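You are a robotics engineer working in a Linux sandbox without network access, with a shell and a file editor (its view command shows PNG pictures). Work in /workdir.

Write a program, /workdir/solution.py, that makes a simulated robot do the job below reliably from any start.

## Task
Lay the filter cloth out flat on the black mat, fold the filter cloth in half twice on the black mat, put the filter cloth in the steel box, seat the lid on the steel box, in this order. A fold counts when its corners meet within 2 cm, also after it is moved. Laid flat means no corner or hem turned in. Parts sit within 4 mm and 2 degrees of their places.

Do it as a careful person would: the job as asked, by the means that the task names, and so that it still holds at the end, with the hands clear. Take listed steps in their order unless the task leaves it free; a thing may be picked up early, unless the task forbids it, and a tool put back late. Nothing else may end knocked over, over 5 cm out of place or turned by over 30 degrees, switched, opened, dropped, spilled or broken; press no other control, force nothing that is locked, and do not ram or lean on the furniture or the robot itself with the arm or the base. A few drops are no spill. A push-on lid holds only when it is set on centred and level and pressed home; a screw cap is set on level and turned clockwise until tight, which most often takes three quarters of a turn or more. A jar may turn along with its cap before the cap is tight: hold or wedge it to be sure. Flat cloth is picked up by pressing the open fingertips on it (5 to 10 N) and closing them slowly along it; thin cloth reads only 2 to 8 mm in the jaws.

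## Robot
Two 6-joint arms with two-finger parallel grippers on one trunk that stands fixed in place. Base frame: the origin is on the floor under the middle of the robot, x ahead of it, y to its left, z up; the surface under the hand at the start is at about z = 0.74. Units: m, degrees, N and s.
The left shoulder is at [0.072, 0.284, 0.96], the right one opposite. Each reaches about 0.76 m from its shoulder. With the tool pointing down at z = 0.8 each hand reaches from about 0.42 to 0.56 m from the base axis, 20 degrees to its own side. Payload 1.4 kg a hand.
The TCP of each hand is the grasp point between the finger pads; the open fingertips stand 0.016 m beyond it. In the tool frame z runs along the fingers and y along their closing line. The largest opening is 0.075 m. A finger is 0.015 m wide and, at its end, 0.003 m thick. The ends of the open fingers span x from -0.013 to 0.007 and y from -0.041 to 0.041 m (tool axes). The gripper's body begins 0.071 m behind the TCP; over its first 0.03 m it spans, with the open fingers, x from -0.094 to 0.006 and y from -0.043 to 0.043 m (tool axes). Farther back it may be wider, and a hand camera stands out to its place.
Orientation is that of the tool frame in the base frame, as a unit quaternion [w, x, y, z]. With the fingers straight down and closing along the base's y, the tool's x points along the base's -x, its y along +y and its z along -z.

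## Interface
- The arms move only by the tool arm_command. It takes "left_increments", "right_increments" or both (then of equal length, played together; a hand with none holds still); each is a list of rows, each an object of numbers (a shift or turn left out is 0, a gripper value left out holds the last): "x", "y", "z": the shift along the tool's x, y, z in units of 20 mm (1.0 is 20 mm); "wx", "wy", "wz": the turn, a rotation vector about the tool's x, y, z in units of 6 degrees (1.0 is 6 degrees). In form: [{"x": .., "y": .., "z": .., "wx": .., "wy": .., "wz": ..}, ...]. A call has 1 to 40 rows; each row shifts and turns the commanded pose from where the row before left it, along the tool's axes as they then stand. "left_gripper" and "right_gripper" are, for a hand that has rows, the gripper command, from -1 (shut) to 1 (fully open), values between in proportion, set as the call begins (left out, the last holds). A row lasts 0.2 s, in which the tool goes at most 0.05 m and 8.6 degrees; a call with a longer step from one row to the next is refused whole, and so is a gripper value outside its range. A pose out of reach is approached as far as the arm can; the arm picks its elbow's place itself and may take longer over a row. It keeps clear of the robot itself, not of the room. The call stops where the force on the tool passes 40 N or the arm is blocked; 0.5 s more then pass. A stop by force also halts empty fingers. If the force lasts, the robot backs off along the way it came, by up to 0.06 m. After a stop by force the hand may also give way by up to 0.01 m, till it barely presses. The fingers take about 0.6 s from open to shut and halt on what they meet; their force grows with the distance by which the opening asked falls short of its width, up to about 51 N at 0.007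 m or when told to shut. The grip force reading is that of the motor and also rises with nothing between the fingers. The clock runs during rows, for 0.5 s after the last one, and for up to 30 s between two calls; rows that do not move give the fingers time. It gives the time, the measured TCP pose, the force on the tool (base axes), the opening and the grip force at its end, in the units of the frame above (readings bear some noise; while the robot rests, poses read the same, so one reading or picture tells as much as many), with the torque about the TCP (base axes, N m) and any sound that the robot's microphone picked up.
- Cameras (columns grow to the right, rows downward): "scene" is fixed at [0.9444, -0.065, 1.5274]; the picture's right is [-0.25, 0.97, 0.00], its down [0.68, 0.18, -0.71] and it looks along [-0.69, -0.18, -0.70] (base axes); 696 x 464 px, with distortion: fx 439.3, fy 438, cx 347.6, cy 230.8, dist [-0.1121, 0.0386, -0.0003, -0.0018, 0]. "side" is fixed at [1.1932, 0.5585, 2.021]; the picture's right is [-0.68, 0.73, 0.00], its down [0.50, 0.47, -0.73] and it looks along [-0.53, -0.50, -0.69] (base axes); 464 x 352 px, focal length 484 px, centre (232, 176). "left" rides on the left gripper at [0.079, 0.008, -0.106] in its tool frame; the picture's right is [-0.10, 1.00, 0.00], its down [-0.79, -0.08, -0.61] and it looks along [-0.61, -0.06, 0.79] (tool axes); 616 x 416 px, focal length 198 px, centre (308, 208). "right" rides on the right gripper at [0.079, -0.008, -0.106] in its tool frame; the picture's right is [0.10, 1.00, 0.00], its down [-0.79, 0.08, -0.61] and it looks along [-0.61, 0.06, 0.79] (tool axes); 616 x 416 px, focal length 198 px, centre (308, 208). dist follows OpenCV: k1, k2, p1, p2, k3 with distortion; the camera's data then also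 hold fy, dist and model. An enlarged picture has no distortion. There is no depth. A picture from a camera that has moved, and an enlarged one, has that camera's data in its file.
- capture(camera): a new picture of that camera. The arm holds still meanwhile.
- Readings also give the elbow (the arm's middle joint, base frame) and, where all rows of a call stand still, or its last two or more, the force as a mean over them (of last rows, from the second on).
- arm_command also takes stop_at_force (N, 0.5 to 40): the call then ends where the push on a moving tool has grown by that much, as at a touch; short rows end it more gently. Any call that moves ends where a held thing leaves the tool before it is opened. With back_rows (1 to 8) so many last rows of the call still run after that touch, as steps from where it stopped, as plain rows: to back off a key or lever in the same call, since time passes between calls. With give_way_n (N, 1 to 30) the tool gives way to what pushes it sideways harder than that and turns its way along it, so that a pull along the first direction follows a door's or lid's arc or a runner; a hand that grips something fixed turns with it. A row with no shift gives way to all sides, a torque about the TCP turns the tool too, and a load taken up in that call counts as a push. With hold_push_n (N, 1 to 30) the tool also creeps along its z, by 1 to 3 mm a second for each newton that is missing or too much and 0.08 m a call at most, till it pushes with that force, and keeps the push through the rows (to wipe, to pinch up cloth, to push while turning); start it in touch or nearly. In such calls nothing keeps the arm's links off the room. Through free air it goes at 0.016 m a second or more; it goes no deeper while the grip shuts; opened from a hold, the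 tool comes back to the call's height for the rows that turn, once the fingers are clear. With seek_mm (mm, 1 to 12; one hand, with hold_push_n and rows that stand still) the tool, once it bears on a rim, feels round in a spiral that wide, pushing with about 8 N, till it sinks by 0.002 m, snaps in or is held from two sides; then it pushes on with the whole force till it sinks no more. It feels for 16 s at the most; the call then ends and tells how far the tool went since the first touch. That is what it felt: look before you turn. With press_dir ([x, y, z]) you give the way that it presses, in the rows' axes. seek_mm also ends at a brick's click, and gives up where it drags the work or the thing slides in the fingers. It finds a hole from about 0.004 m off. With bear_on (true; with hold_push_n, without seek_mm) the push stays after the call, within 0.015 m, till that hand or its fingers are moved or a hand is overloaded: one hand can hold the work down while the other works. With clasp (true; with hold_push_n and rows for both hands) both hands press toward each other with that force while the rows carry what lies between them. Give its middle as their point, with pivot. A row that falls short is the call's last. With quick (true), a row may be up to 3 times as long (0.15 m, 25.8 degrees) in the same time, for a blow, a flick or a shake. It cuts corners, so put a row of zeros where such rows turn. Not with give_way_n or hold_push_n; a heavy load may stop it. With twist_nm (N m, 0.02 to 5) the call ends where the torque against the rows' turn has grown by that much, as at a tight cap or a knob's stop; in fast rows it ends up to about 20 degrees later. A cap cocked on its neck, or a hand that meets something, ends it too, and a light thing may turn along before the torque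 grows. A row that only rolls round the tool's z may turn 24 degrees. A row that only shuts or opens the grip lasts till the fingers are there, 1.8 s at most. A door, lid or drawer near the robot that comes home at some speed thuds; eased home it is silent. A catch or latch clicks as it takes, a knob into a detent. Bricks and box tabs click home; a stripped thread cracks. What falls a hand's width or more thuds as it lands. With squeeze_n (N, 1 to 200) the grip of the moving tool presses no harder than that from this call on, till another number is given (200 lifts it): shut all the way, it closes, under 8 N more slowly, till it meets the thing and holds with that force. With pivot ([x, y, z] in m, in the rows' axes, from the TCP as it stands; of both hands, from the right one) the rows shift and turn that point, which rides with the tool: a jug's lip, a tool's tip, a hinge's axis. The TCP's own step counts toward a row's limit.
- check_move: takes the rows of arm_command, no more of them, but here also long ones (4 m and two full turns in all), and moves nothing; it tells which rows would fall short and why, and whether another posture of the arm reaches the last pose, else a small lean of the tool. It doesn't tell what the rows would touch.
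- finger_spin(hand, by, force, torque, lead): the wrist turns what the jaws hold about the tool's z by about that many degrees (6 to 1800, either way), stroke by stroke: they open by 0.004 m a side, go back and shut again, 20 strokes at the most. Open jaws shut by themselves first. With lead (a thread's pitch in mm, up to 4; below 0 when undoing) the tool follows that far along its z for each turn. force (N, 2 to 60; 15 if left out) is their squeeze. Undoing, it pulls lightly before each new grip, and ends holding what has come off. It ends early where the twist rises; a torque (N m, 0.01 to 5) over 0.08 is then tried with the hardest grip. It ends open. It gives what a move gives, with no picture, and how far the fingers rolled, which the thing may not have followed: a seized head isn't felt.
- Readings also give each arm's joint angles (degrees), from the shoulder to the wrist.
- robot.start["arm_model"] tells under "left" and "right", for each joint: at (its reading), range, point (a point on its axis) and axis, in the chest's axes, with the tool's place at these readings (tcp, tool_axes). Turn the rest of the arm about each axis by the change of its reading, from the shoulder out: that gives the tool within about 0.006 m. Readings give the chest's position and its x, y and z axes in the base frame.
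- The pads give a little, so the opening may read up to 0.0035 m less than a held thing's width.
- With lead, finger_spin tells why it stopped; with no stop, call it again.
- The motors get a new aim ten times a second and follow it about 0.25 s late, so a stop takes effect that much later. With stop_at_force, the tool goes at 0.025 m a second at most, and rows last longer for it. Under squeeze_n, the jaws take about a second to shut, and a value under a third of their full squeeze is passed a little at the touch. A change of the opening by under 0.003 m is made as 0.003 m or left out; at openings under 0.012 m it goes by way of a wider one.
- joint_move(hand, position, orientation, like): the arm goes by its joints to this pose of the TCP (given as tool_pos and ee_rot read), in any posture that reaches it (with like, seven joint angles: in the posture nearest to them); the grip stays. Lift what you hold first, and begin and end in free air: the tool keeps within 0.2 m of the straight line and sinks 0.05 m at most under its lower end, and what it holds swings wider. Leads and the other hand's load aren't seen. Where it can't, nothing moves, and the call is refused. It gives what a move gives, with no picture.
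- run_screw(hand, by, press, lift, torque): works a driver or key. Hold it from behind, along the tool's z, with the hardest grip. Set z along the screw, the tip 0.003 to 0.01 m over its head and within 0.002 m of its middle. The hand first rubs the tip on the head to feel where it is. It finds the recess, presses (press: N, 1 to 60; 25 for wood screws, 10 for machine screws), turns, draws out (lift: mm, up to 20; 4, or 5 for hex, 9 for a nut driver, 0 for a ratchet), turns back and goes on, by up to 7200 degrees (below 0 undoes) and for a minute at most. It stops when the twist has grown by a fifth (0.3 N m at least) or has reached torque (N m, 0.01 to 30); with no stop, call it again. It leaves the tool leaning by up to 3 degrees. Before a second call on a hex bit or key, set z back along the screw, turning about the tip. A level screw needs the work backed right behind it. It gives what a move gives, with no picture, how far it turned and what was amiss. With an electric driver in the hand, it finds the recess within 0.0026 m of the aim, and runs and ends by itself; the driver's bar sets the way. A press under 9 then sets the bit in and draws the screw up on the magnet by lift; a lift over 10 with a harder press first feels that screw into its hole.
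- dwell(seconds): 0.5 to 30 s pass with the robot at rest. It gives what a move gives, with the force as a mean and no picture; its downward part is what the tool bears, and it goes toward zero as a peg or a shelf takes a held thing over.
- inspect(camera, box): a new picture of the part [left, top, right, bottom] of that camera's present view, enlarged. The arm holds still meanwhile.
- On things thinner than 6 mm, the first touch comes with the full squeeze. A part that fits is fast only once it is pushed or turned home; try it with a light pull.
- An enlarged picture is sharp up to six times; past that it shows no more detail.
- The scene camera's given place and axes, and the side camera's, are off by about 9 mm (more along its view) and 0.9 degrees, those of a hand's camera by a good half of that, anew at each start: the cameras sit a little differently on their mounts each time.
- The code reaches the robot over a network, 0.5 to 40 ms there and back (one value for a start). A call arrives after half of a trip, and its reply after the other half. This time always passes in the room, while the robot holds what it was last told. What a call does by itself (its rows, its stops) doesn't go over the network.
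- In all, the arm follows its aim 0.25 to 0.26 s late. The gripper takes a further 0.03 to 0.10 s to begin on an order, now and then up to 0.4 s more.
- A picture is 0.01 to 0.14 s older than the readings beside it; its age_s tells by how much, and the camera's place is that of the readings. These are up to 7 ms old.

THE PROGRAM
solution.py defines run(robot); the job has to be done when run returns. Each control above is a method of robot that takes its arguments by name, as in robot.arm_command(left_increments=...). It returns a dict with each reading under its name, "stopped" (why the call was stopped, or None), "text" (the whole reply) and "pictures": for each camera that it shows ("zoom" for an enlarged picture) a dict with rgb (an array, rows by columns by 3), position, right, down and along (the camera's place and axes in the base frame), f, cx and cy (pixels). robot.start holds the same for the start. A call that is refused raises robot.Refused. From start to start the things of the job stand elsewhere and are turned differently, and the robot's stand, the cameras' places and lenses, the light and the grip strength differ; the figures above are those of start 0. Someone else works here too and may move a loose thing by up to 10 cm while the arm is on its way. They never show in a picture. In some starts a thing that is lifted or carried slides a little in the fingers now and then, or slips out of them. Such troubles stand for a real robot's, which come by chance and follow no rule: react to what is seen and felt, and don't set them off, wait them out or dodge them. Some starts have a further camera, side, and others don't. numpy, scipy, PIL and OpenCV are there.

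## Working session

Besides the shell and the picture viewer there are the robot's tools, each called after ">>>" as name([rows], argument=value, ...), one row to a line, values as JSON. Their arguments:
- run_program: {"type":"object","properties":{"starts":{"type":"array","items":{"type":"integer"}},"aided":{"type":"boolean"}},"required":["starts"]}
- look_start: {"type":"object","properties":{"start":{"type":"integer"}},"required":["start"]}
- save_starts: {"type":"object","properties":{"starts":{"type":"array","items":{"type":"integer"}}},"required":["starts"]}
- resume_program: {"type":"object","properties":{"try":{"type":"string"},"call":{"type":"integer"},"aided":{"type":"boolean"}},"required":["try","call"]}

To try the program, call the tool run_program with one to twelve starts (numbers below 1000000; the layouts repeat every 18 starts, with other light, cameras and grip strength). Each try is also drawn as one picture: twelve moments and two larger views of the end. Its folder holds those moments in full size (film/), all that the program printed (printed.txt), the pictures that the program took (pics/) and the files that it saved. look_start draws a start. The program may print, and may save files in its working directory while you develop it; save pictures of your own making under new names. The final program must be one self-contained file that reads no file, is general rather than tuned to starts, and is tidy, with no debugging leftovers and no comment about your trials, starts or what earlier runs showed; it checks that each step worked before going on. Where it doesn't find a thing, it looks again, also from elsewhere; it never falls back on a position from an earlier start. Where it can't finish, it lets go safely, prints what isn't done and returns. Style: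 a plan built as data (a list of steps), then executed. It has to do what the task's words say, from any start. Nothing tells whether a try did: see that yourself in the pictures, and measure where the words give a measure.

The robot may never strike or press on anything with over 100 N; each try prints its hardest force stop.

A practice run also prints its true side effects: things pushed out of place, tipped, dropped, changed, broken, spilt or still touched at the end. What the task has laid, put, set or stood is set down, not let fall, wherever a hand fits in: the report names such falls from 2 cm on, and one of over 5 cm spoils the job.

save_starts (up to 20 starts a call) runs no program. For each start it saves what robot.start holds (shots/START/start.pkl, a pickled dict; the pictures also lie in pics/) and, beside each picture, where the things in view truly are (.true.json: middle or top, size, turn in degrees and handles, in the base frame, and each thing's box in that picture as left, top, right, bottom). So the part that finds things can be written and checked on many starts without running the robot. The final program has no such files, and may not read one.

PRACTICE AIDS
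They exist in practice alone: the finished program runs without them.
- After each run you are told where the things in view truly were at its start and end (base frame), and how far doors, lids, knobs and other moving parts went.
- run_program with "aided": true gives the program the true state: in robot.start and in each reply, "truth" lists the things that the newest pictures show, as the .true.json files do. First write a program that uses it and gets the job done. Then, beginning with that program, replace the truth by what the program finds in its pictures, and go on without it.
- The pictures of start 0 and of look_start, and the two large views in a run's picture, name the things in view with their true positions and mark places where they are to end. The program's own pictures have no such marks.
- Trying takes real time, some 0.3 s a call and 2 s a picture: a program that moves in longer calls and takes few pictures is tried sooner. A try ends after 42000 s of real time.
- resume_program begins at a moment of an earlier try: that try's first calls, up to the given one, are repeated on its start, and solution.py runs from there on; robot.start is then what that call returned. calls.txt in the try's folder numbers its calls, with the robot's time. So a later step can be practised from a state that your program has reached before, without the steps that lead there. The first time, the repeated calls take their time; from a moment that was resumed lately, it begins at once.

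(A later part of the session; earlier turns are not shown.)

```bash
cd /workdir && wc -l src/*.py && cat src/g_cloth_hands.py
```

```text
   146 src/a_geometry.py
   173 src/b_pictures.py
   167 src/c_survey.py
   374 src/d_motion.py
    53 src/e_setup.py
   160 src/f_cloth_vision.py
   167 src/f_steel_vision.py
   274 src/g_cloth_hands.py
   320 src/h_cloth_steps.py
    40 src/i_box.py
   199 src/j_lid.py
    96 src/y_job.py
    11 src/z_run.py
  2180 total


# ---------------------------------------------------------------- handling the cloth

CLOTH_SIDE = 0.318
LAYER = 0.002
SCOOP_OPENINGS = {1: 0.034, 2: 0.038, 4: 0.046}
SCOOP_STEPS = {1: 0.0013, 2: 0.003, 4: 0.006}
SCOOP_MARGIN = 0.006
SCOOP_DEPTH = 0.02
JAW_SPEED = 0.026
PRESS_FORCE = 2.0
HOVER = 0.09
HOLDING = 0.0011
ELBOW_SPARE = rad(37)


def side_of(hand):
    return 1 if hand.name == 'left' else -1


def upright(hand, tip, facing=None, tilt=0.0):
    """Joint angles for this place with the fingers pointing down as nearly as they can, facing so or as now."""
    way = hand.outward(tip)
    roll = np.clip(hand.q[5] if facing is None else facing - way, JOINT_LOW[5], JOINT_HIGH[5])
    guess = np.r_[hand.joints(tip, grip_axes(way, tilt))[:5], roll]
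    return hand.reach(tip, grip_axes(way + roll, tilt, way), guess, np.r_[left_of(direction(way)), 0])


def watch_pose(hand, xy):
    """A pose high by the shoulder from which the hand's camera sees this place clear of the fingers."""
    way, far = hand.outward(xy), norm(xy - hand.foot[:2])
    tilt = np.clip(np.arctan2(far - 0.13, 0.45) - rad(8), rad(12), rad(45))
    return upright(hand, at(hand.foot[:2] + 0.24 * direction(way), 0.33), way, tilt)


def park_pose(hand):
    """A pose off to the arm's own side, out of the other's way and of the cameras' view."""
    way = hand.outward((0, 0)) / 4 + side_of(hand) * rad(55)
    return upright(hand, at(hand.foot[:2] + 0.27 * direction(way), 0.3), way, rad(20))


def tipped(toward, angle):
    """The turn that tips this level direction downward."""
    return turn(np.r_[left_of(toward), 0] * angle)


class Scoop:
    """A grasp in which one finger holds the cloth down and the other sweeps a corner over the mat up against it."""

    press, aims, lead, narrowest, slide, across = 3.0, 2, 0.0, 0.014, 0.85, 0.0

    def __init__(self, hand, xy, bisector, layers, swing, side, least_tilt):
        self.hand, self.bisector, self.layers, self.least_tilt = hand, bisector, layers, least_tilt
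        self.opening, self.step, self.swing = SCOOP_OPENINGS[layers], SCOOP_STEPS[layers], swing
        self.inward = direction(heading(bisector) + self.across + swing)
        self.facing = hand.outward(xy) + wrap(heading(self.inward) + side * np.pi / 2 - hand.outward(xy))
        self.aim_at(xy)

    def aim_at(self, xy):
        """Take this as the place to be grasped, and tilt the fingers until the arm has room to spare there."""
        hand, self.xy = self.hand, xy
        for self.tilt in np.arange(self.least_tilt, rad(49), rad(2)):
            self.place()
            self.axes = grip_axes(self.facing, self.tilt)
            self.q = hand.joints(at(self.middle), self.leaning(0))
            lifted = hand.joints(at(self.pinch, 0.015), self.leaning(1))
            self.possible = hand.can_take(self.q) and joint_room(lifted) > rad(2)
            if self.possible and min(self.q[2], lifted[2]) > ELBOW_SPARE:
                break
        fingers = hand.fingers(self.q, self.opening)
        self.possible = self.possible and all(thing.gaps(fingers).min() > 0.004 for thing in hand.obstacles.values())
        self.balls = hand.balls(self.q)
        self.cost = (self.tilt / rad(30)) ** 2 + (self.swing / rad(25)) ** 2

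    def place(self):
        """Set where the open fingers come down, and where they meet."""
        heel = min(self.tilt / rad(12), 1) * 0.005 * direction(self.facing)
        self.middle = (self.xy + heel + self.inward * (self.opening / 2 - SCOOP_MARGIN)
                       + self.opening / 2 * (self.bisector - self.inward * (self.inward @ self.bisector)))
        self.pinch = self.middle + self.opening / 2 * self.inward

    def leaning(self, shut):
        """Axes that keep the outer finger on the mat and the inner one on the cloth when the jaws are so far shut."""
        return tipped(self.inward, -self.step / max((1 - shut) * self.opening, self.narrowest)) @ self.axes

    def pose(self, height, xy=None, shut=0.0):
        drop = self.step * min((1 - shut) * self.opening / self.narrowest, 1)
        tip = at(self.middle if xy is None else xy, height + 0.005 * np.sin(self.tilt) + drop / 2)
        return self.hand.reach(tip, self.leaning(shut), self.q, self.axes[:, 1])

    def sighted(self, view, within):
        """Where a view from close by shows the place to be taken; None if it is not there."""
        outline = cloth_outline([view])
        if not len(outline.points):
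            return None
        corners = [corner.xy for corner in outline.corners if corner.inward @ self.bisector > 0.3]
        places = sorted(corners, key=lambda xy: norm(xy - self.xy)) + [outline.points[outline.nearest(self.xy)]]
        return next((xy for xy in places if norm(xy - self.xy) < within), None)

    def aimed(self, view, within):
        xy = self.sighted(view, within)
        if xy is not None:
            self.aim_at(xy)
        return xy is not None

    def miss(self):
        return self.hand.tip[:2] - self.middle

    def amiss(self, rig):
        return not -0.007 < self.miss() @ self.inward < 0.004 or norm(self.miss()) > 0.008

    def sweeping(self, shares):
        """Joint aims with which the sticking joints slide the fingers to their meeting place, as the jaws shut so far."""
        hand, start = self.hand, self.hand.tip[:2]
        path = np.array([self.pose(-0.003, start + shut * (self.pinch - start), shut) for shut in shares])
        moves, usual = path[-1] - path[0], stiction(hand.q)
        ways = np.where(np.abs(moves) > rad(0.5), np.sign(moves), np.sign(hand.aim - hand.q))
        if not self.slide:
            ways = np.where(np.abs(hand.load) > 0.5 * usual, np.sign(hand.load), ways)
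        pull = hand.bearing(np.r_[self.inward, 0])
        pull = pull * self.lead / norm(hand.pose(hand.q + pull)[0] - hand.tip)
        hand.goal, hand.load = path[-1], hand.load + pull
        return list(path + hand.load + ways * usual * np.where(ways * hand.load < 0, self.slide or 1, 1))

    def hem(self, toward):
        """The heading of the corner's hem that runs more nearly that way."""
        angle = wrap(heading(toward) - heading(self.bisector))
        return heading(toward) - angle + np.copysign(np.pi / 4, angle)

    def carrying(self, hem, yaw, over, bend):
        """Axes that keep a line of this heading level, the cloth yawed, turned over about it and bent at the tips."""
        body = left_of(direction(hem)) * np.sign(left_of(direction(hem)) @ self.bisector)
        return about_z(yaw) @ tipped(body, over) @ tipped(self.inward, bend - np.pi / 2) @ self.axes


class EdgeScoop(Scoop):
    """A scoop of a place on the cloth's edge, the bisector standing square to it."""

    def sighted(self, view, within):
        outline = cloth_outline([view])
        xy = outline.crossing(self.xy, self.bisector) if len(outline.points) else None
        return xy if xy is not None and norm(xy - self.xy) < within else None


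class Pinch(Scoop):
    """A grasp in which both fingers press on the cloth, either side of the bisector, and gather it up."""

    press, aims, across, inset = 7.0, 1, np.pi / 2, 0.05

    def place(self):
        self.middle = self.pinch = self.xy + self.inset * self.bisector
        self.step = 0.0


class LinePinch(Pinch, EdgeScoop):
    """A pinch at the end of a printed line."""

    aims, inset = 4, 0.018

    def amiss(self, rig):
        """Whether the fingertips, where they have come down, are off the edge or off the line between them."""
        across, tip = left_of(self.bisector), self.hand.tip
        line = printed_line([rig.glance(self.hand)], tip[:2], self.bisector, (0.0, 0.02), tip[2] - MAT_Z, 0.009)
        note('   line', self.hand.name[0], None if line is None else np.array([(line - self.xy) @ across, (tip[:2] - line) @ across]))
        if line is not None:
            self.xy = self.xy + ((line - self.xy) @ across) * across
            self.place()
        return not -0.007 < self.miss() @ self.bisector < 0.004 or abs(self.miss() @ across) > 0.0015


def scoop_options(hand, corner, layers=1, tilts=(0,), swings=(0, 15, -15, 30, -30), kind=Scoop):
    """The scoops of this corner that the hand can make, the easiest first."""
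    options = [kind(hand, corner.xy, corner.inward, layers, rad(swing), side, rad(tilt))
               for swing in swings for side in (1, -1) for tilt in tilts]
    return sorted((scoop for scoop in options if scoop.possible), key=lambda scoop: scoop.cost)


def touch_down(rig, scoops):
    """Set the open fingertips on their places, again where they miss."""
    rig.line({s.hand: [s.pose(0.024)] for s in scoops}, rows=3)
    astray, leads = scoops, dict.fromkeys(scoops, 0.0)
    for left in reversed(range(scoops[0].aims)):
        rig.line({s.hand: [s.pose(0.009, s.middle + leads[s])] for s in astray}, rows=2)
        rig.line({s.hand: [s.pose(-0.003, s.middle + leads[s])] for s in astray}, speed=0.03,
                 loads={s.hand: s.hand.bearing(-s.press * UP) for s in astray})
        note(' miss', *[np.array([s.miss() @ s.bisector, s.miss() @ left_of(s.bisector)]) for s in astray])
        astray = [s for s in astray if s.amiss(rig)]
        if not left or not astray:
            break
        leads = {s: leads[s] - 0.7 * s.miss() for s in astray}
        rig.line({s.hand: [s.pose(0.02, s.middle + leads[s])] for s in astray}, rows=2)


def sweep(rig, scoops):
    """Shut the jaws slowly while each hand follows the place where its fingers are to meet."""
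    closed = JAW_SPEED * ROW_TIME * np.arange(max(s.opening for s in scoops) / JAW_SPEED / ROW_TIME + 2)
    aims = {s.hand: s.sweeping(np.minimum(closed / s.opening, 1)) for s in scoops}
    rig.command({hand: list(np.linspace(hand.aim, path[0], 3)[1:]) for hand, path in aims.items()})
    stage_scoop('ready', scoops)
    rig.command({hand: path[1:] for hand, path in aims.items()}, **rig.set_jaws(dict.fromkeys(aims, 0.0)), squeeze_n=30)
    if max(hand.width for hand in aims) > 0.006:
        rig.rest(0.5)
    note('  swept', *[f'w{s.hand.width * 1e4:.0f} lag {(s.pinch - s.hand.tip[:2]) @ s.inward * 1e3:.0f} z{(s.hand.tip[2] - MAT_Z) * 1e3:.1f}' for s in scoops])
    stage_scoop('shut', scoops)
    for scoop in scoops:
        scoop.pinch = scoop.hand.tip[:2]
    rig.line({s.hand: [s.pose(0.016, s.pinch, 1)] for s in scoops}, speed=0.1)


def take(rig, scoops, within=0.025):
    """Look closely, set the open fingers down and sweep the cloth up; whether all hands hold it."""
    idle = {hand: park_pose(hand) for hand in rig.hands if all(s.hand is not hand for s in scoops) and hand.opening}
    for tried, steeper in enumerate((1.0, 1.4, 0.5)):
        if not rig.travel({s.hand: s.pose(HOVER) for s in scoops} | idle, openings={s.hand: s.opening for s in scoops}):
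            return False
        idle = {}
        for scoop in scoops:
            scoop.step *= steeper
            stage_variant(scoop, tried)
            if not scoop.aimed(rig.look(scoop.hand.name), within + 0.01 * tried):
                note('aim failed')
                return False
        touch_down(rig, scoops)
        note(*[f'press {s.hand.name[0]} {(s.xy * 1e3).round()} in {np.degrees(heading(s.inward)):.0f} face {np.degrees(s.facing):.0f} tilt {np.degrees(s.tilt):.0f} z{(s.hand.tip[2] - MAT_Z) * 1e3:.0f} off {s.miss() @ s.bisector * 1e3:.0f},{s.miss() @ left_of(s.bisector) * 1e3:.0f} F{s.hand.force[2]:.0f} step {s.step * 1e3:.1f} |' for s in scoops])
        stage_scoop('down', scoops)
        sweep(rig, scoops)
        stage_scoop('held', scoops)
        scoops = [s for s in scoops if s.hand.width < HOLDING]
        if not scoops:
            return True
        rig.line({s.hand: [s.pose(0.008, s.xy + SCOOP_DEPTH * s.bisector, 1)] for s in scoops}, speed=0.05)
        let_go(rig, [scoop.hand for scoop in scoops])
    return False


def let_go(rig, hands, opening=0.018):
    """Open the fingers a little and draw them back off the cloth."""
    rig.grip(dict.fromkeys(hands, opening), rows=2)
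    routes = {}
    for hand in hands:
        tip, axes = hand.pose()
        routes[hand] = [hand.reach(tip - back * axes[:, 2] + up * UP, axes, hand.q)
                        for back, up in ((0.024, 0.006), (0.04, 0.03))]
    rig.line(routes, speed=0.12)


def pinch_anywhere(rig, outline):
    """Pinch the cloth up where it is deepest and a hand gets at it; that hand, or None."""
    depth = cv2.distanceTransform(np.uint8(outline.mask), cv2.DIST_L2, 3)[::12, ::12]
    cells = np.argwhere(depth > 8)
    for xy in TABLE_GRID.place(12 * cells[np.argsort(-depth[tuple(cells.T)])])[:80]:
        hand = min(rig.hands, key=lambda hand: norm(xy - hand.foot[:2]))
        low, high = (upright(hand, at(xy, height), hand.outward(xy)) for height in (0.002, 0.12))
        clear = all(thing.gaps(hand.fingers(low, 0.04)).min() > 0.006 for thing in rig.obstacles.values())
        if clear and not rig.obstacles['lid'].outside(xy) < 0 and norm(hand.pose(low)[0] - at(xy)) < 0.006:
            rig.travel({hand: high, rig.other(hand): park_pose(rig.other(hand))}, openings={hand: 0.04})
            rig.line({hand: [upright(hand, at(xy, 0.03))]}, speed=0.12)
            rig.line({hand: [low]}, speed=0.03, loads={hand: hand.bearing(-PRESS_FORCE * UP, low)})
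            rig.grip({hand: 0.0}, rows=9, squeeze_n=30)
            rig.line({hand: [high]}, speed=0.12)
            return hand if hand.width > HOLDING else None
    return None


def put_down(rig):
    """Lower whatever the hands still hold to just over the mat, and let it go."""
    for hand in rig.hands:
        if hand.opening == 0 and hand.width > HOLDING and hand.tip[2] > MAT_Z + 0.04:
            side = side_of(hand)
            place = np.clip(hand.tip[:2] * [1, side], [-0.12, 0.08], [0.05, 0.14]) * [1, side]
            rig.line({hand: [upright(hand, at(place, 0.015))]}, speed=0.15)
        if hand.opening == 0:
            let_go(rig, [hand], 0.03)
```

```bash
cd /workdir && cat src/h_cloth_steps.py
```

```text
# ---------------------------------------------------------------- spreading

LAYING = ((0.3, 0.295, 85, -35), (0.2, 0.19, 70, -5), (0.11, 0.09, 45, 20), (0.05, 0.035, 20, 40), (0, 0.014, 0, 50))


class Site:
    """Where the cloth is to lie: its middle, and the way that leads from its near hem to its far one."""

    def __init__(self, middle, ahead):
        self.middle, self.ahead, self.left = np.array(middle), direction(ahead), left_of(direction(ahead))

    def xy(self, ahead, left=0.0):
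        return self.middle + ahead * self.ahead + left * self.left


def choose_site(rig):
    near = max(-0.205, rig.left.foot[0] / 2 + rig.right.foot[0] / 2 + 0.245)
    return Site((near + CLOTH_SIDE / 2, 0.025), 0.0)


class Hold:
    """A corner in the jaws, and how the hand must turn to lay the cloth ahead of it on the site."""

    def __init__(self, scoop, toward, site):
        self.scoop, self.hand, self.hem = scoop, scoop.hand, scoop.hem(toward)
        self.yaw = heading(toward) - self.hem + wrap(heading(-side_of(self.hand) * site.left) - heading(toward))
        self.flips = direction(heading(scoop.bisector) + self.yaw) @ site.ahead < 0

    def joints(self, tip, share, steep, bend, guess):
        """For the cloth turned so far to the site, falling away ahead so steeply and bent so at the fingertips."""
        over, bend = (np.pi - steep, -bend) if self.flips else (steep, bend)
        yaw = share * self.yaw
        return self.hand.reach(tip, self.scoop.carrying(self.hem, yaw, over, bend), guess,
                               np.r_[direction(self.hem + yaw), 0])

    def strain(self, site):
        """How far the wrist would fall short of keeping the hem untwisted."""
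        lying = self.scoop.facing + self.yaw - self.flips * side_of(self.hand) * np.pi / 2
        hanging = lying + side_of(self.hand) * np.pi / 4
        rolls = [facing - self.hand.outward(site.xy(ahead, side_of(self.hand) * 0.14))
                 for facing, ahead in ((hanging, 0.2), (lying, -0.15))]
        return sum((max(abs(roll) - rad(112), 0) / rad(60)) ** 2 for roll in rolls)


def best_pair(rig, site, corners, limit):
    """The cheapest scoops of two corners, by the left hand and the right, that keep the arms apart."""
    choices = [[(s.cost + min(Hold(s, other.xy - corner.xy, site).strain(site), 2.5), s)
                for s in scoop_options(hand, corner)]
               for hand, corner, other in zip(rig.hands, corners, corners[::-1])]
    pairs = sorted(((a + b, s, t) for a, s in choices[0] for b, t in choices[1]), key=lambda pair: pair[0])
    return next(((cost, [s, t]) for cost, s, t in pairs if cost < limit and gap_between(s.balls, t.balls) > 0.03),
                (np.inf, None))


def shunning(corner, shunned):
    return sum(cost for xy, cost in shunned if norm(corner.xy - xy) < 0.03)


def choose_hem(rig, site, outline, shunned):
    """Scoops for the two pointed places of the outline that most likely span a whole hem."""
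    def corner_cost(corner):
        return min(corner.doubt, 12) / 4 + min(corner.blunt / 0.012, 1) + shunning(corner, shunned)

    pairs = [(corner_cost(a) + corner_cost(b) + abs(norm(a.xy - b.xy) - CLOTH_SIDE + 0.01) / 0.04
              + min(outline.bulge(a.xy, b.xy) / 0.03, 2), a, b)
             for a, b in permutations(outline.corners, 2)
             if norm(a.xy - b.xy) > 0.18 and unit(a.xy - b.xy) @ site.left > -0.35]
    best = (np.inf, None)
    for cost, *corners in sorted(pairs, key=lambda pair: pair[0]):
        extra, scoops = best_pair(rig, site, corners, 2 * (best[0] - cost)) if cost < best[0] else (0, None)
        if scoops:
            best = (cost + extra / 2, scoops)
    note('hem cost', float(best[0]))
    return best[1]


def choose_corner(rig, outline, shunned):
    """A scoop, by the left hand if it can, of the place of the outline that is most likely a corner."""
    options = [(min(corner.doubt, 30) / 3 + scoop.cost + 4 * (hand is rig.right) + 2 * shunning(corner, shunned), scoop)
               for corner in outline.corners for hand in rig.hands for scoop in scoop_options(hand, corner, kind=Pinch)[:1]]
    return [min(options, key=lambda option: option[0])[1]] if options else None


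def trail_out(rig, site, hand):
    """Hang the cloth by one corner and trail it over the mat, which brings its other corners out."""
    side = side_of(hand)
    start, end = site.xy(0.14, 0.02 - 0.17 * side), site.xy(-0.11, 0.03 + 0.16 * side)
    facing = hand.outward(site.middle)
    rise = [upright(hand, at((hand.tip[:2] + start) / 2, 0.28)), upright(hand, at(start, 0.46), facing)]
    fall = [upright(hand, at(start + share * (end - start), height), facing)
            for share, height in ((0.14, 0.39), (0.8, 0.09), (1, 0.012))]
    if rig.line({hand: rise}, speed=0.25) and rig.line({hand: fall}, speed=0.18):
        let_go(rig, [hand], 0.03)


def hang_and_lay(rig, site, scoops):
    """Lift the cloth by two places, draw it taut, and lay it out by drawing it toward the robot."""
    left, right = rig.hands
    holds = [Hold(s, t.xy - s.xy, site) for s, t in (scoops, scoops[::-1])]
    middle, across = (left.tip + right.tip)[:2] / 2, (left.tip - right.tip)[:2]
    swing, span = wrap(heading(site.left) - heading(across)), norm(across)
    front = 0.01 - CLOTH_SIDE / 2
    top = site.xy(front + 0.34)

    def lead(stops, **options):
        routes = {hand: [hand.q] for hand in rig.hands}
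        for xy, width, height, share, steep, bend in stops:
            way = direction(heading(across) + share * swing)
            for hold in holds:
                tip = at(xy + side_of(hold.hand) * width / 2 * way, height)
                routes[hold.hand].append(hold.joints(tip, share, steep(hold), bend(hold), routes[hold.hand][-1]))
        if not rig.line({hand: route[1:] for hand, route in routes.items()}, **options):
            raise Failed('a corner was lost on the way')

    def rising(share):
        return (lambda hold: np.pi / 2 * (2 - share if hold.flips else share),
                lambda hold: (1 - share) * np.pi / 2 * (-1 if hold.flips else 1) - share * rad(45))

    def fixed(steep, bend):
        return lambda hold: rad(steep), lambda hold: rad(bend)

    lead([(middle + share ** 2 * (top - middle), max(0.96 * span, share * 0.2), 0.02 + 0.32 * share ** 0.7, share,
           *rising(share ** 0.6)) for share in (0.1, 0.25, 0.5, 0.75, 1)], speed=0.22)
    for _ in range(8):
        span = norm(left.tip - right.tip)
        lead([(top, span + 0.03, 0.34, 1, *rising(1))], speed=0.05)
        if norm(left.tip - right.tip) < span + 0.018:
            break
    span = norm(left.tip - right.tip)
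    note('taut', float(span), 'flips', [h.flips for h in holds], [round(np.degrees(h.yaw)) for h in holds])
    aside = np.array([max(-0.13 - site.xy(front)[0], 0.02), 0.035]) * (span > CLOTH_SIDE + 0.035)
    lead([(site.xy(front + ahead) + aside * (1 - ahead / 0.3), span + 0.008, height, 1, *fixed(steep, bend))
          for ahead, height, steep, bend in LAYING], speed=0.16)
    stage('laid', scoops)


def flaw(outline, site):
    """How far the outline is from the whole square lying on the mat; under 1, no corner or hem is turned in."""
    quad = outline.quad(site.ahead)
    if quad is None:
        return np.inf
    sides = [(a.xy, b.xy) for a, b in zip(quad, quad[1:] + quad[:1])]
    note('quad', 'sides', np.array([norm(a - b) for a, b in sides]), 'bulge', np.array([outline.bulge(a, b, 0.03) for a, b in sides]), 'blunt', np.array([c.blunt for c in quad]), 'angle', [round(np.degrees(c.angle)) for c in quad])
    return max([(1 - outline.area / CLOTH_SIDE ** 2) / 0.04]
               + [max(c.blunt / 0.009, (np.abs(c.xy) - MAT_HALF).max() / 0.008) for c in quad]
               + [max((CLOTH_SIDE - norm(a - b)) / 0.016, outline.bulge(a, b, 0.03) / 0.012) for a, b in sides])


def lies_flat(job):
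    return flaw(job.cloth, job.site) < min(0.8 + 0.1 * job.tries[spread_cloth], 1.5)


def spread_cloth(job):
    """One round of spreading: lay the cloth out by a hem or, where none shows, trail it out by a corner."""
    rig, site, outline = job.rig, job.site, job.cloth
    if not len(outline.points):
        raise Failed('the cloth is not in view')
    heap = outline.area < 0.035 and np.ptp(outline.points, axis=0).max() < 0.27 or outline.middle[1] > 0.2
    stuck = job.lays >= 3 and outline.area < 0.9 * CLOTH_SIDE ** 2
    scoops = (not heap and not stuck and choose_hem(rig, site, outline, job.shunned)
              or choose_corner(rig, outline, job.shunned))
    if not scoops or job.misses >= 3:
        hand, job.shunned, job.lays, job.misses = pinch_anywhere(rig, outline), [], 0, 0
        return hand and trail_out(rig, site, hand)
    if not take(rig, scoops, 0.035):
        job.shunned, job.misses = job.shunned + [(scoop.xy, 3.0) for scoop in scoops], job.misses + 1
    elif len(scoops) == 2:
        job.shunned, job.lays, job.misses = [], job.lays + 1, 0
        hang_and_lay(rig, site, scoops)
        job.shunned = [(hand.tip[:2], 1.0) for hand in rig.hands]
        let_go(rig, rig.hands)
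    else:
        trail_out(rig, site, scoops[0].hand)
        job.shunned, job.lays, job.misses = [], 0, 0


# ---------------------------------------------------------------- folding

End = namedtuple('End', 'xy inward')
HANG_HEIGHT = 0.178
TRAILING = ((0.235, 0.168, -5, 45), (0.195, 0.147, -5, 40), (0.14, 0.125, -5, 40), (0.08, 0.08, -5, 45),
            (0.025, 0.03, 0, 48), (0, 0.012, 0, 50))


def line_ends(job, along):
    """The two ends of the printed line that halves the cloth and runs about that way, the one behind first."""
    middle, _, angle = cv2.minAreaRect(np.float32(job.cloth.points))
    along = direction(heading(along) + wrap(rad(angle) - heading(along), np.pi / 2))
    half = np.ptp(job.cloth.points @ along) / 2
    places = [printed_line(job.views, middle - half * way, way, (0.02, 0.06), LAYER, 0.025) for way in (along, -along)]
    if any(xy is None for xy in places):
        raise Failed('the line to fold on does not show')
    along = unit(places[1] - places[0])
    return [End(job.cloth.crossing(xy, along), way) for xy, way in zip(places, (along, -along))]


def pinch_line(rig, hand, end, ahead, tilt):
    """Pinch the cloth up at this end of the line, the fingers pointing ahead by this tilt at least."""
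    options = [pinch for pinch in scoop_options(hand, end, 1, (tilt,), (0,), LinePinch) if direction(pinch.facing) @ ahead > 0]
    if not options or not take(rig, options, 0.015):
        raise Failed('the line cannot be taken')
    return options[0]


def lead_line(rig, grips, way, stops, speed):
    """Lead the pinches through stops that give each its place, its height and how far it points against the way."""
    routes = {grip.hand: [grip.hand.q] for grip in grips}
    for stop in stops:
        for grip, (xy, height, trailing) in zip(grips, stop):
            axes = tipped(way, rad(trailing)) @ about_z(wrap(heading(way) - heading(grip.inward), np.pi)) @ grip.axes
            routes[grip.hand].append(grip.hand.reach(at(xy, height), axes, routes[grip.hand][-1], np.r_[left_of(way), 0]))
    if not rig.line({hand: route[1:] for hand, route in routes.items()}, speed) or min(hand.width for hand in routes) < HOLDING:
        raise Failed('the cloth was lost on the way')


def folding_place(job):
    """Where the middle of the cloth is to lie once folded: ahead between the arms, and clear of the box."""
    site, between = job.site, (job.rig.left.foot + job.rig.right.foot)[:2] / 2
    clear = np.clip(0.333 - (between - job.box.middle) @ site.left, 0, 0.05)
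    return site.xy(-0.003, (between - site.middle) @ site.left + clear)


def fold_once(job):
    """Lift the cloth by its middle line, so that both halves hang from it, and lay them down on one side."""
    rig, ahead = job.rig, job.site.ahead
    near_end, far_end = line_ends(job, ahead)
    place = folding_place(job)
    far_hand = min(rig.hands, key=lambda hand: norm(far_end.xy - hand.foot[:2]) + 2 * norm(place - hand.foot[:2]))
    way = side_of(far_hand) * job.site.left
    far = pinch_line(rig, far_hand, far_end, ahead, 36)
    lead_line(rig, [far], way, [[(far.pinch, 0.018, 40)]], 0.1)
    grips = [pinch_line(rig, rig.other(far_hand), near_end, ahead, 6), far]
    start = np.array([grip.pinch for grip in grips])
    end = place + CLOTH_SIDE / 4 * way
    halves = np.outer([-0.5, 0.5], ahead)
    top = end - TRAILING[0][0] * way + norm(start[1] - start[0]) * halves
    lead_line(rig, grips, way, [zip(start + share * (top - start), [rise * HANG_HEIGHT] * 2, (-12, 42))
                                for share, rise in ((0.05, 0.4), (0.25, 0.8), (0.5, 1), (0.9, 1))], 0.16)
    lead_line(rig, grips, way, [zip(top + 0.02 * halves, [TRAILING[0][1]] * 2, TRAILING[0][2:])], 0.05)
    span = (far.hand.tip - grips[0].hand.tip)[:2] @ ahead + 0.004
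    note('  span', np.array([norm(start[1] - start[0]), span]))
    stage('hanging', grips, 0.17)
    lead_line(rig, grips, way, [zip(end - back * way + span * halves, [height] * 2, trailing)
                                for back, height, *trailing in TRAILING[1:]], 0.12)
    stage('laid', grips, 0.17)
    let_go(rig, rig.hands)


FOLD_ARC = ((0.03, 0.09), (0.11, 0.22), (0.3, 0.35), (0.5, 0.39), (0.68, 0.33), (0.83, 0.2), (0.95, 0.06), (1, 0))


def fold_route(scoop, other, goal, arc=FOLD_ARC):
    """Joint angles that carry a scooped corner over onto the goal, and how badly the arm manages that."""
    hand, hem = scoop.hand, scoop.hem(other.xy - scoop.xy)
    along = direction(hem)
    held = scoop.pinch - scoop.xy - 0.004 * scoop.inward
    start, end = scoop.xy + held, goal - held + 2 * (held @ along) * along
    route, strain = [scoop.q], 0.0
    for share, rise in arc:
        tip = at(start + share * (end - start), 0.015 + rise * norm(end - start))
        over = np.pi - 2 * np.arctan2(rise, share)
        relief = turn([0, scoop.tilt * (0.35 * np.sin(over) + 0.3 * over / np.pi), 0])
        axes = scoop.carrying(hem, 0, over, np.pi / 2 - over * 135 / 180) @ relief
        route.append(hand.reach(tip, axes, route[-1], np.r_[along, 0]))
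        place, actual = hand.pose(route[-1])
        strain = max(strain, norm(place - tip) / 0.002 + norm((axes.T - actual.T) @ np.r_[along, 0]) / 0.3)
    return route[1:], strain + norm(turn_vector(axes.T @ actual)) / rad(30)


def plan_fold(rig, corners, goals):
    """The cost and the scoops, by the left hand and the right, that best carry the corners onto the goals."""
    choices = []
    for hand, corner, other, goal in zip(rig.hands, corners, corners[::-1], goals):
        choices.append([])
        for scoop in scoop_options(hand, corner, 2, (0, 24), (side_of(hand) * VARIANT['swing'],)):
            route, strain = fold_route(scoop, other, goal, FOLD_ARC[1::2])
            stops = np.array([scoop.pose(HOVER), scoop.q] + route)
            between = interp1d(range(len(stops)), stops, axis=0)(np.linspace(0, len(stops) - 1, 2 * len(stops) - 1))
            choices[-1].append((scoop.cost + strain, scoop, [hand.balls(q) for q in between]))
    plans = [(a + b + max(0.03 - min(map(gap_between, left_balls, right_balls)), 0) / 0.005, [s, t])
             for a, s, left_balls in choices[0] for b, t, right_balls in choices[1]]
    return min(plans, key=lambda plan: plan[0], default=(np.inf, None))


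def fold_again(job):
    """Scoop up the two far corners and carry them over onto the near ones."""
    rig = job.rig
    near_left, far_left, far_right, near_right = job.cloth.quad(job.site.ahead)
    goals = (near_left.xy, near_right.xy)
    cost, scoops = plan_fold(rig, (far_left, far_right), goals)
    note('fold plan', float(cost), *goals)
    if not scoops or not take(rig, scoops, 0.02):
        raise Failed('the corners cannot be taken')
    routes = {s.hand: fold_route(s, t, goal)[0] for s, t, goal in zip(scoops, scoops[::-1], goals)}
    for part in (slice(0, 2), slice(2, 6), slice(6, None)):
        if not rig.line({hand: route[part] for hand, route in routes.items()}, speed=0.12):
            raise Failed('a corner was lost on the way')
        stage_fold(part.start, scoops)
    rig.settle(rig.hands)
    stage_fold('end', scoops)
    let_go(rig, rig.hands)


def has_shape(outline, short, long):
    """Whether the outline fills a rectangle with these sides; a flap that is off makes it wider or leaves it gaps."""
    if not len(outline.points):
        return False
    sides = sorted(cv2.minAreaRect(np.float32(outline.points))[1])
    note('shape', np.array(sides), 'fill', outline.area / (short * long))
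    return sides[0] < short + VARIANT['wide'] and sides[1] < long + VARIANT['long'] and outline.area > VARIANT['fill'] * short * long


def folded_once(job):
    return has_shape(job.cloth, CLOTH_SIDE / 2, CLOTH_SIDE) and job.cloth.quad(job.site.ahead) is not None


def folded_twice(job):
    return has_shape(job.cloth, CLOTH_SIDE / 2, CLOTH_SIDE / 2)
```

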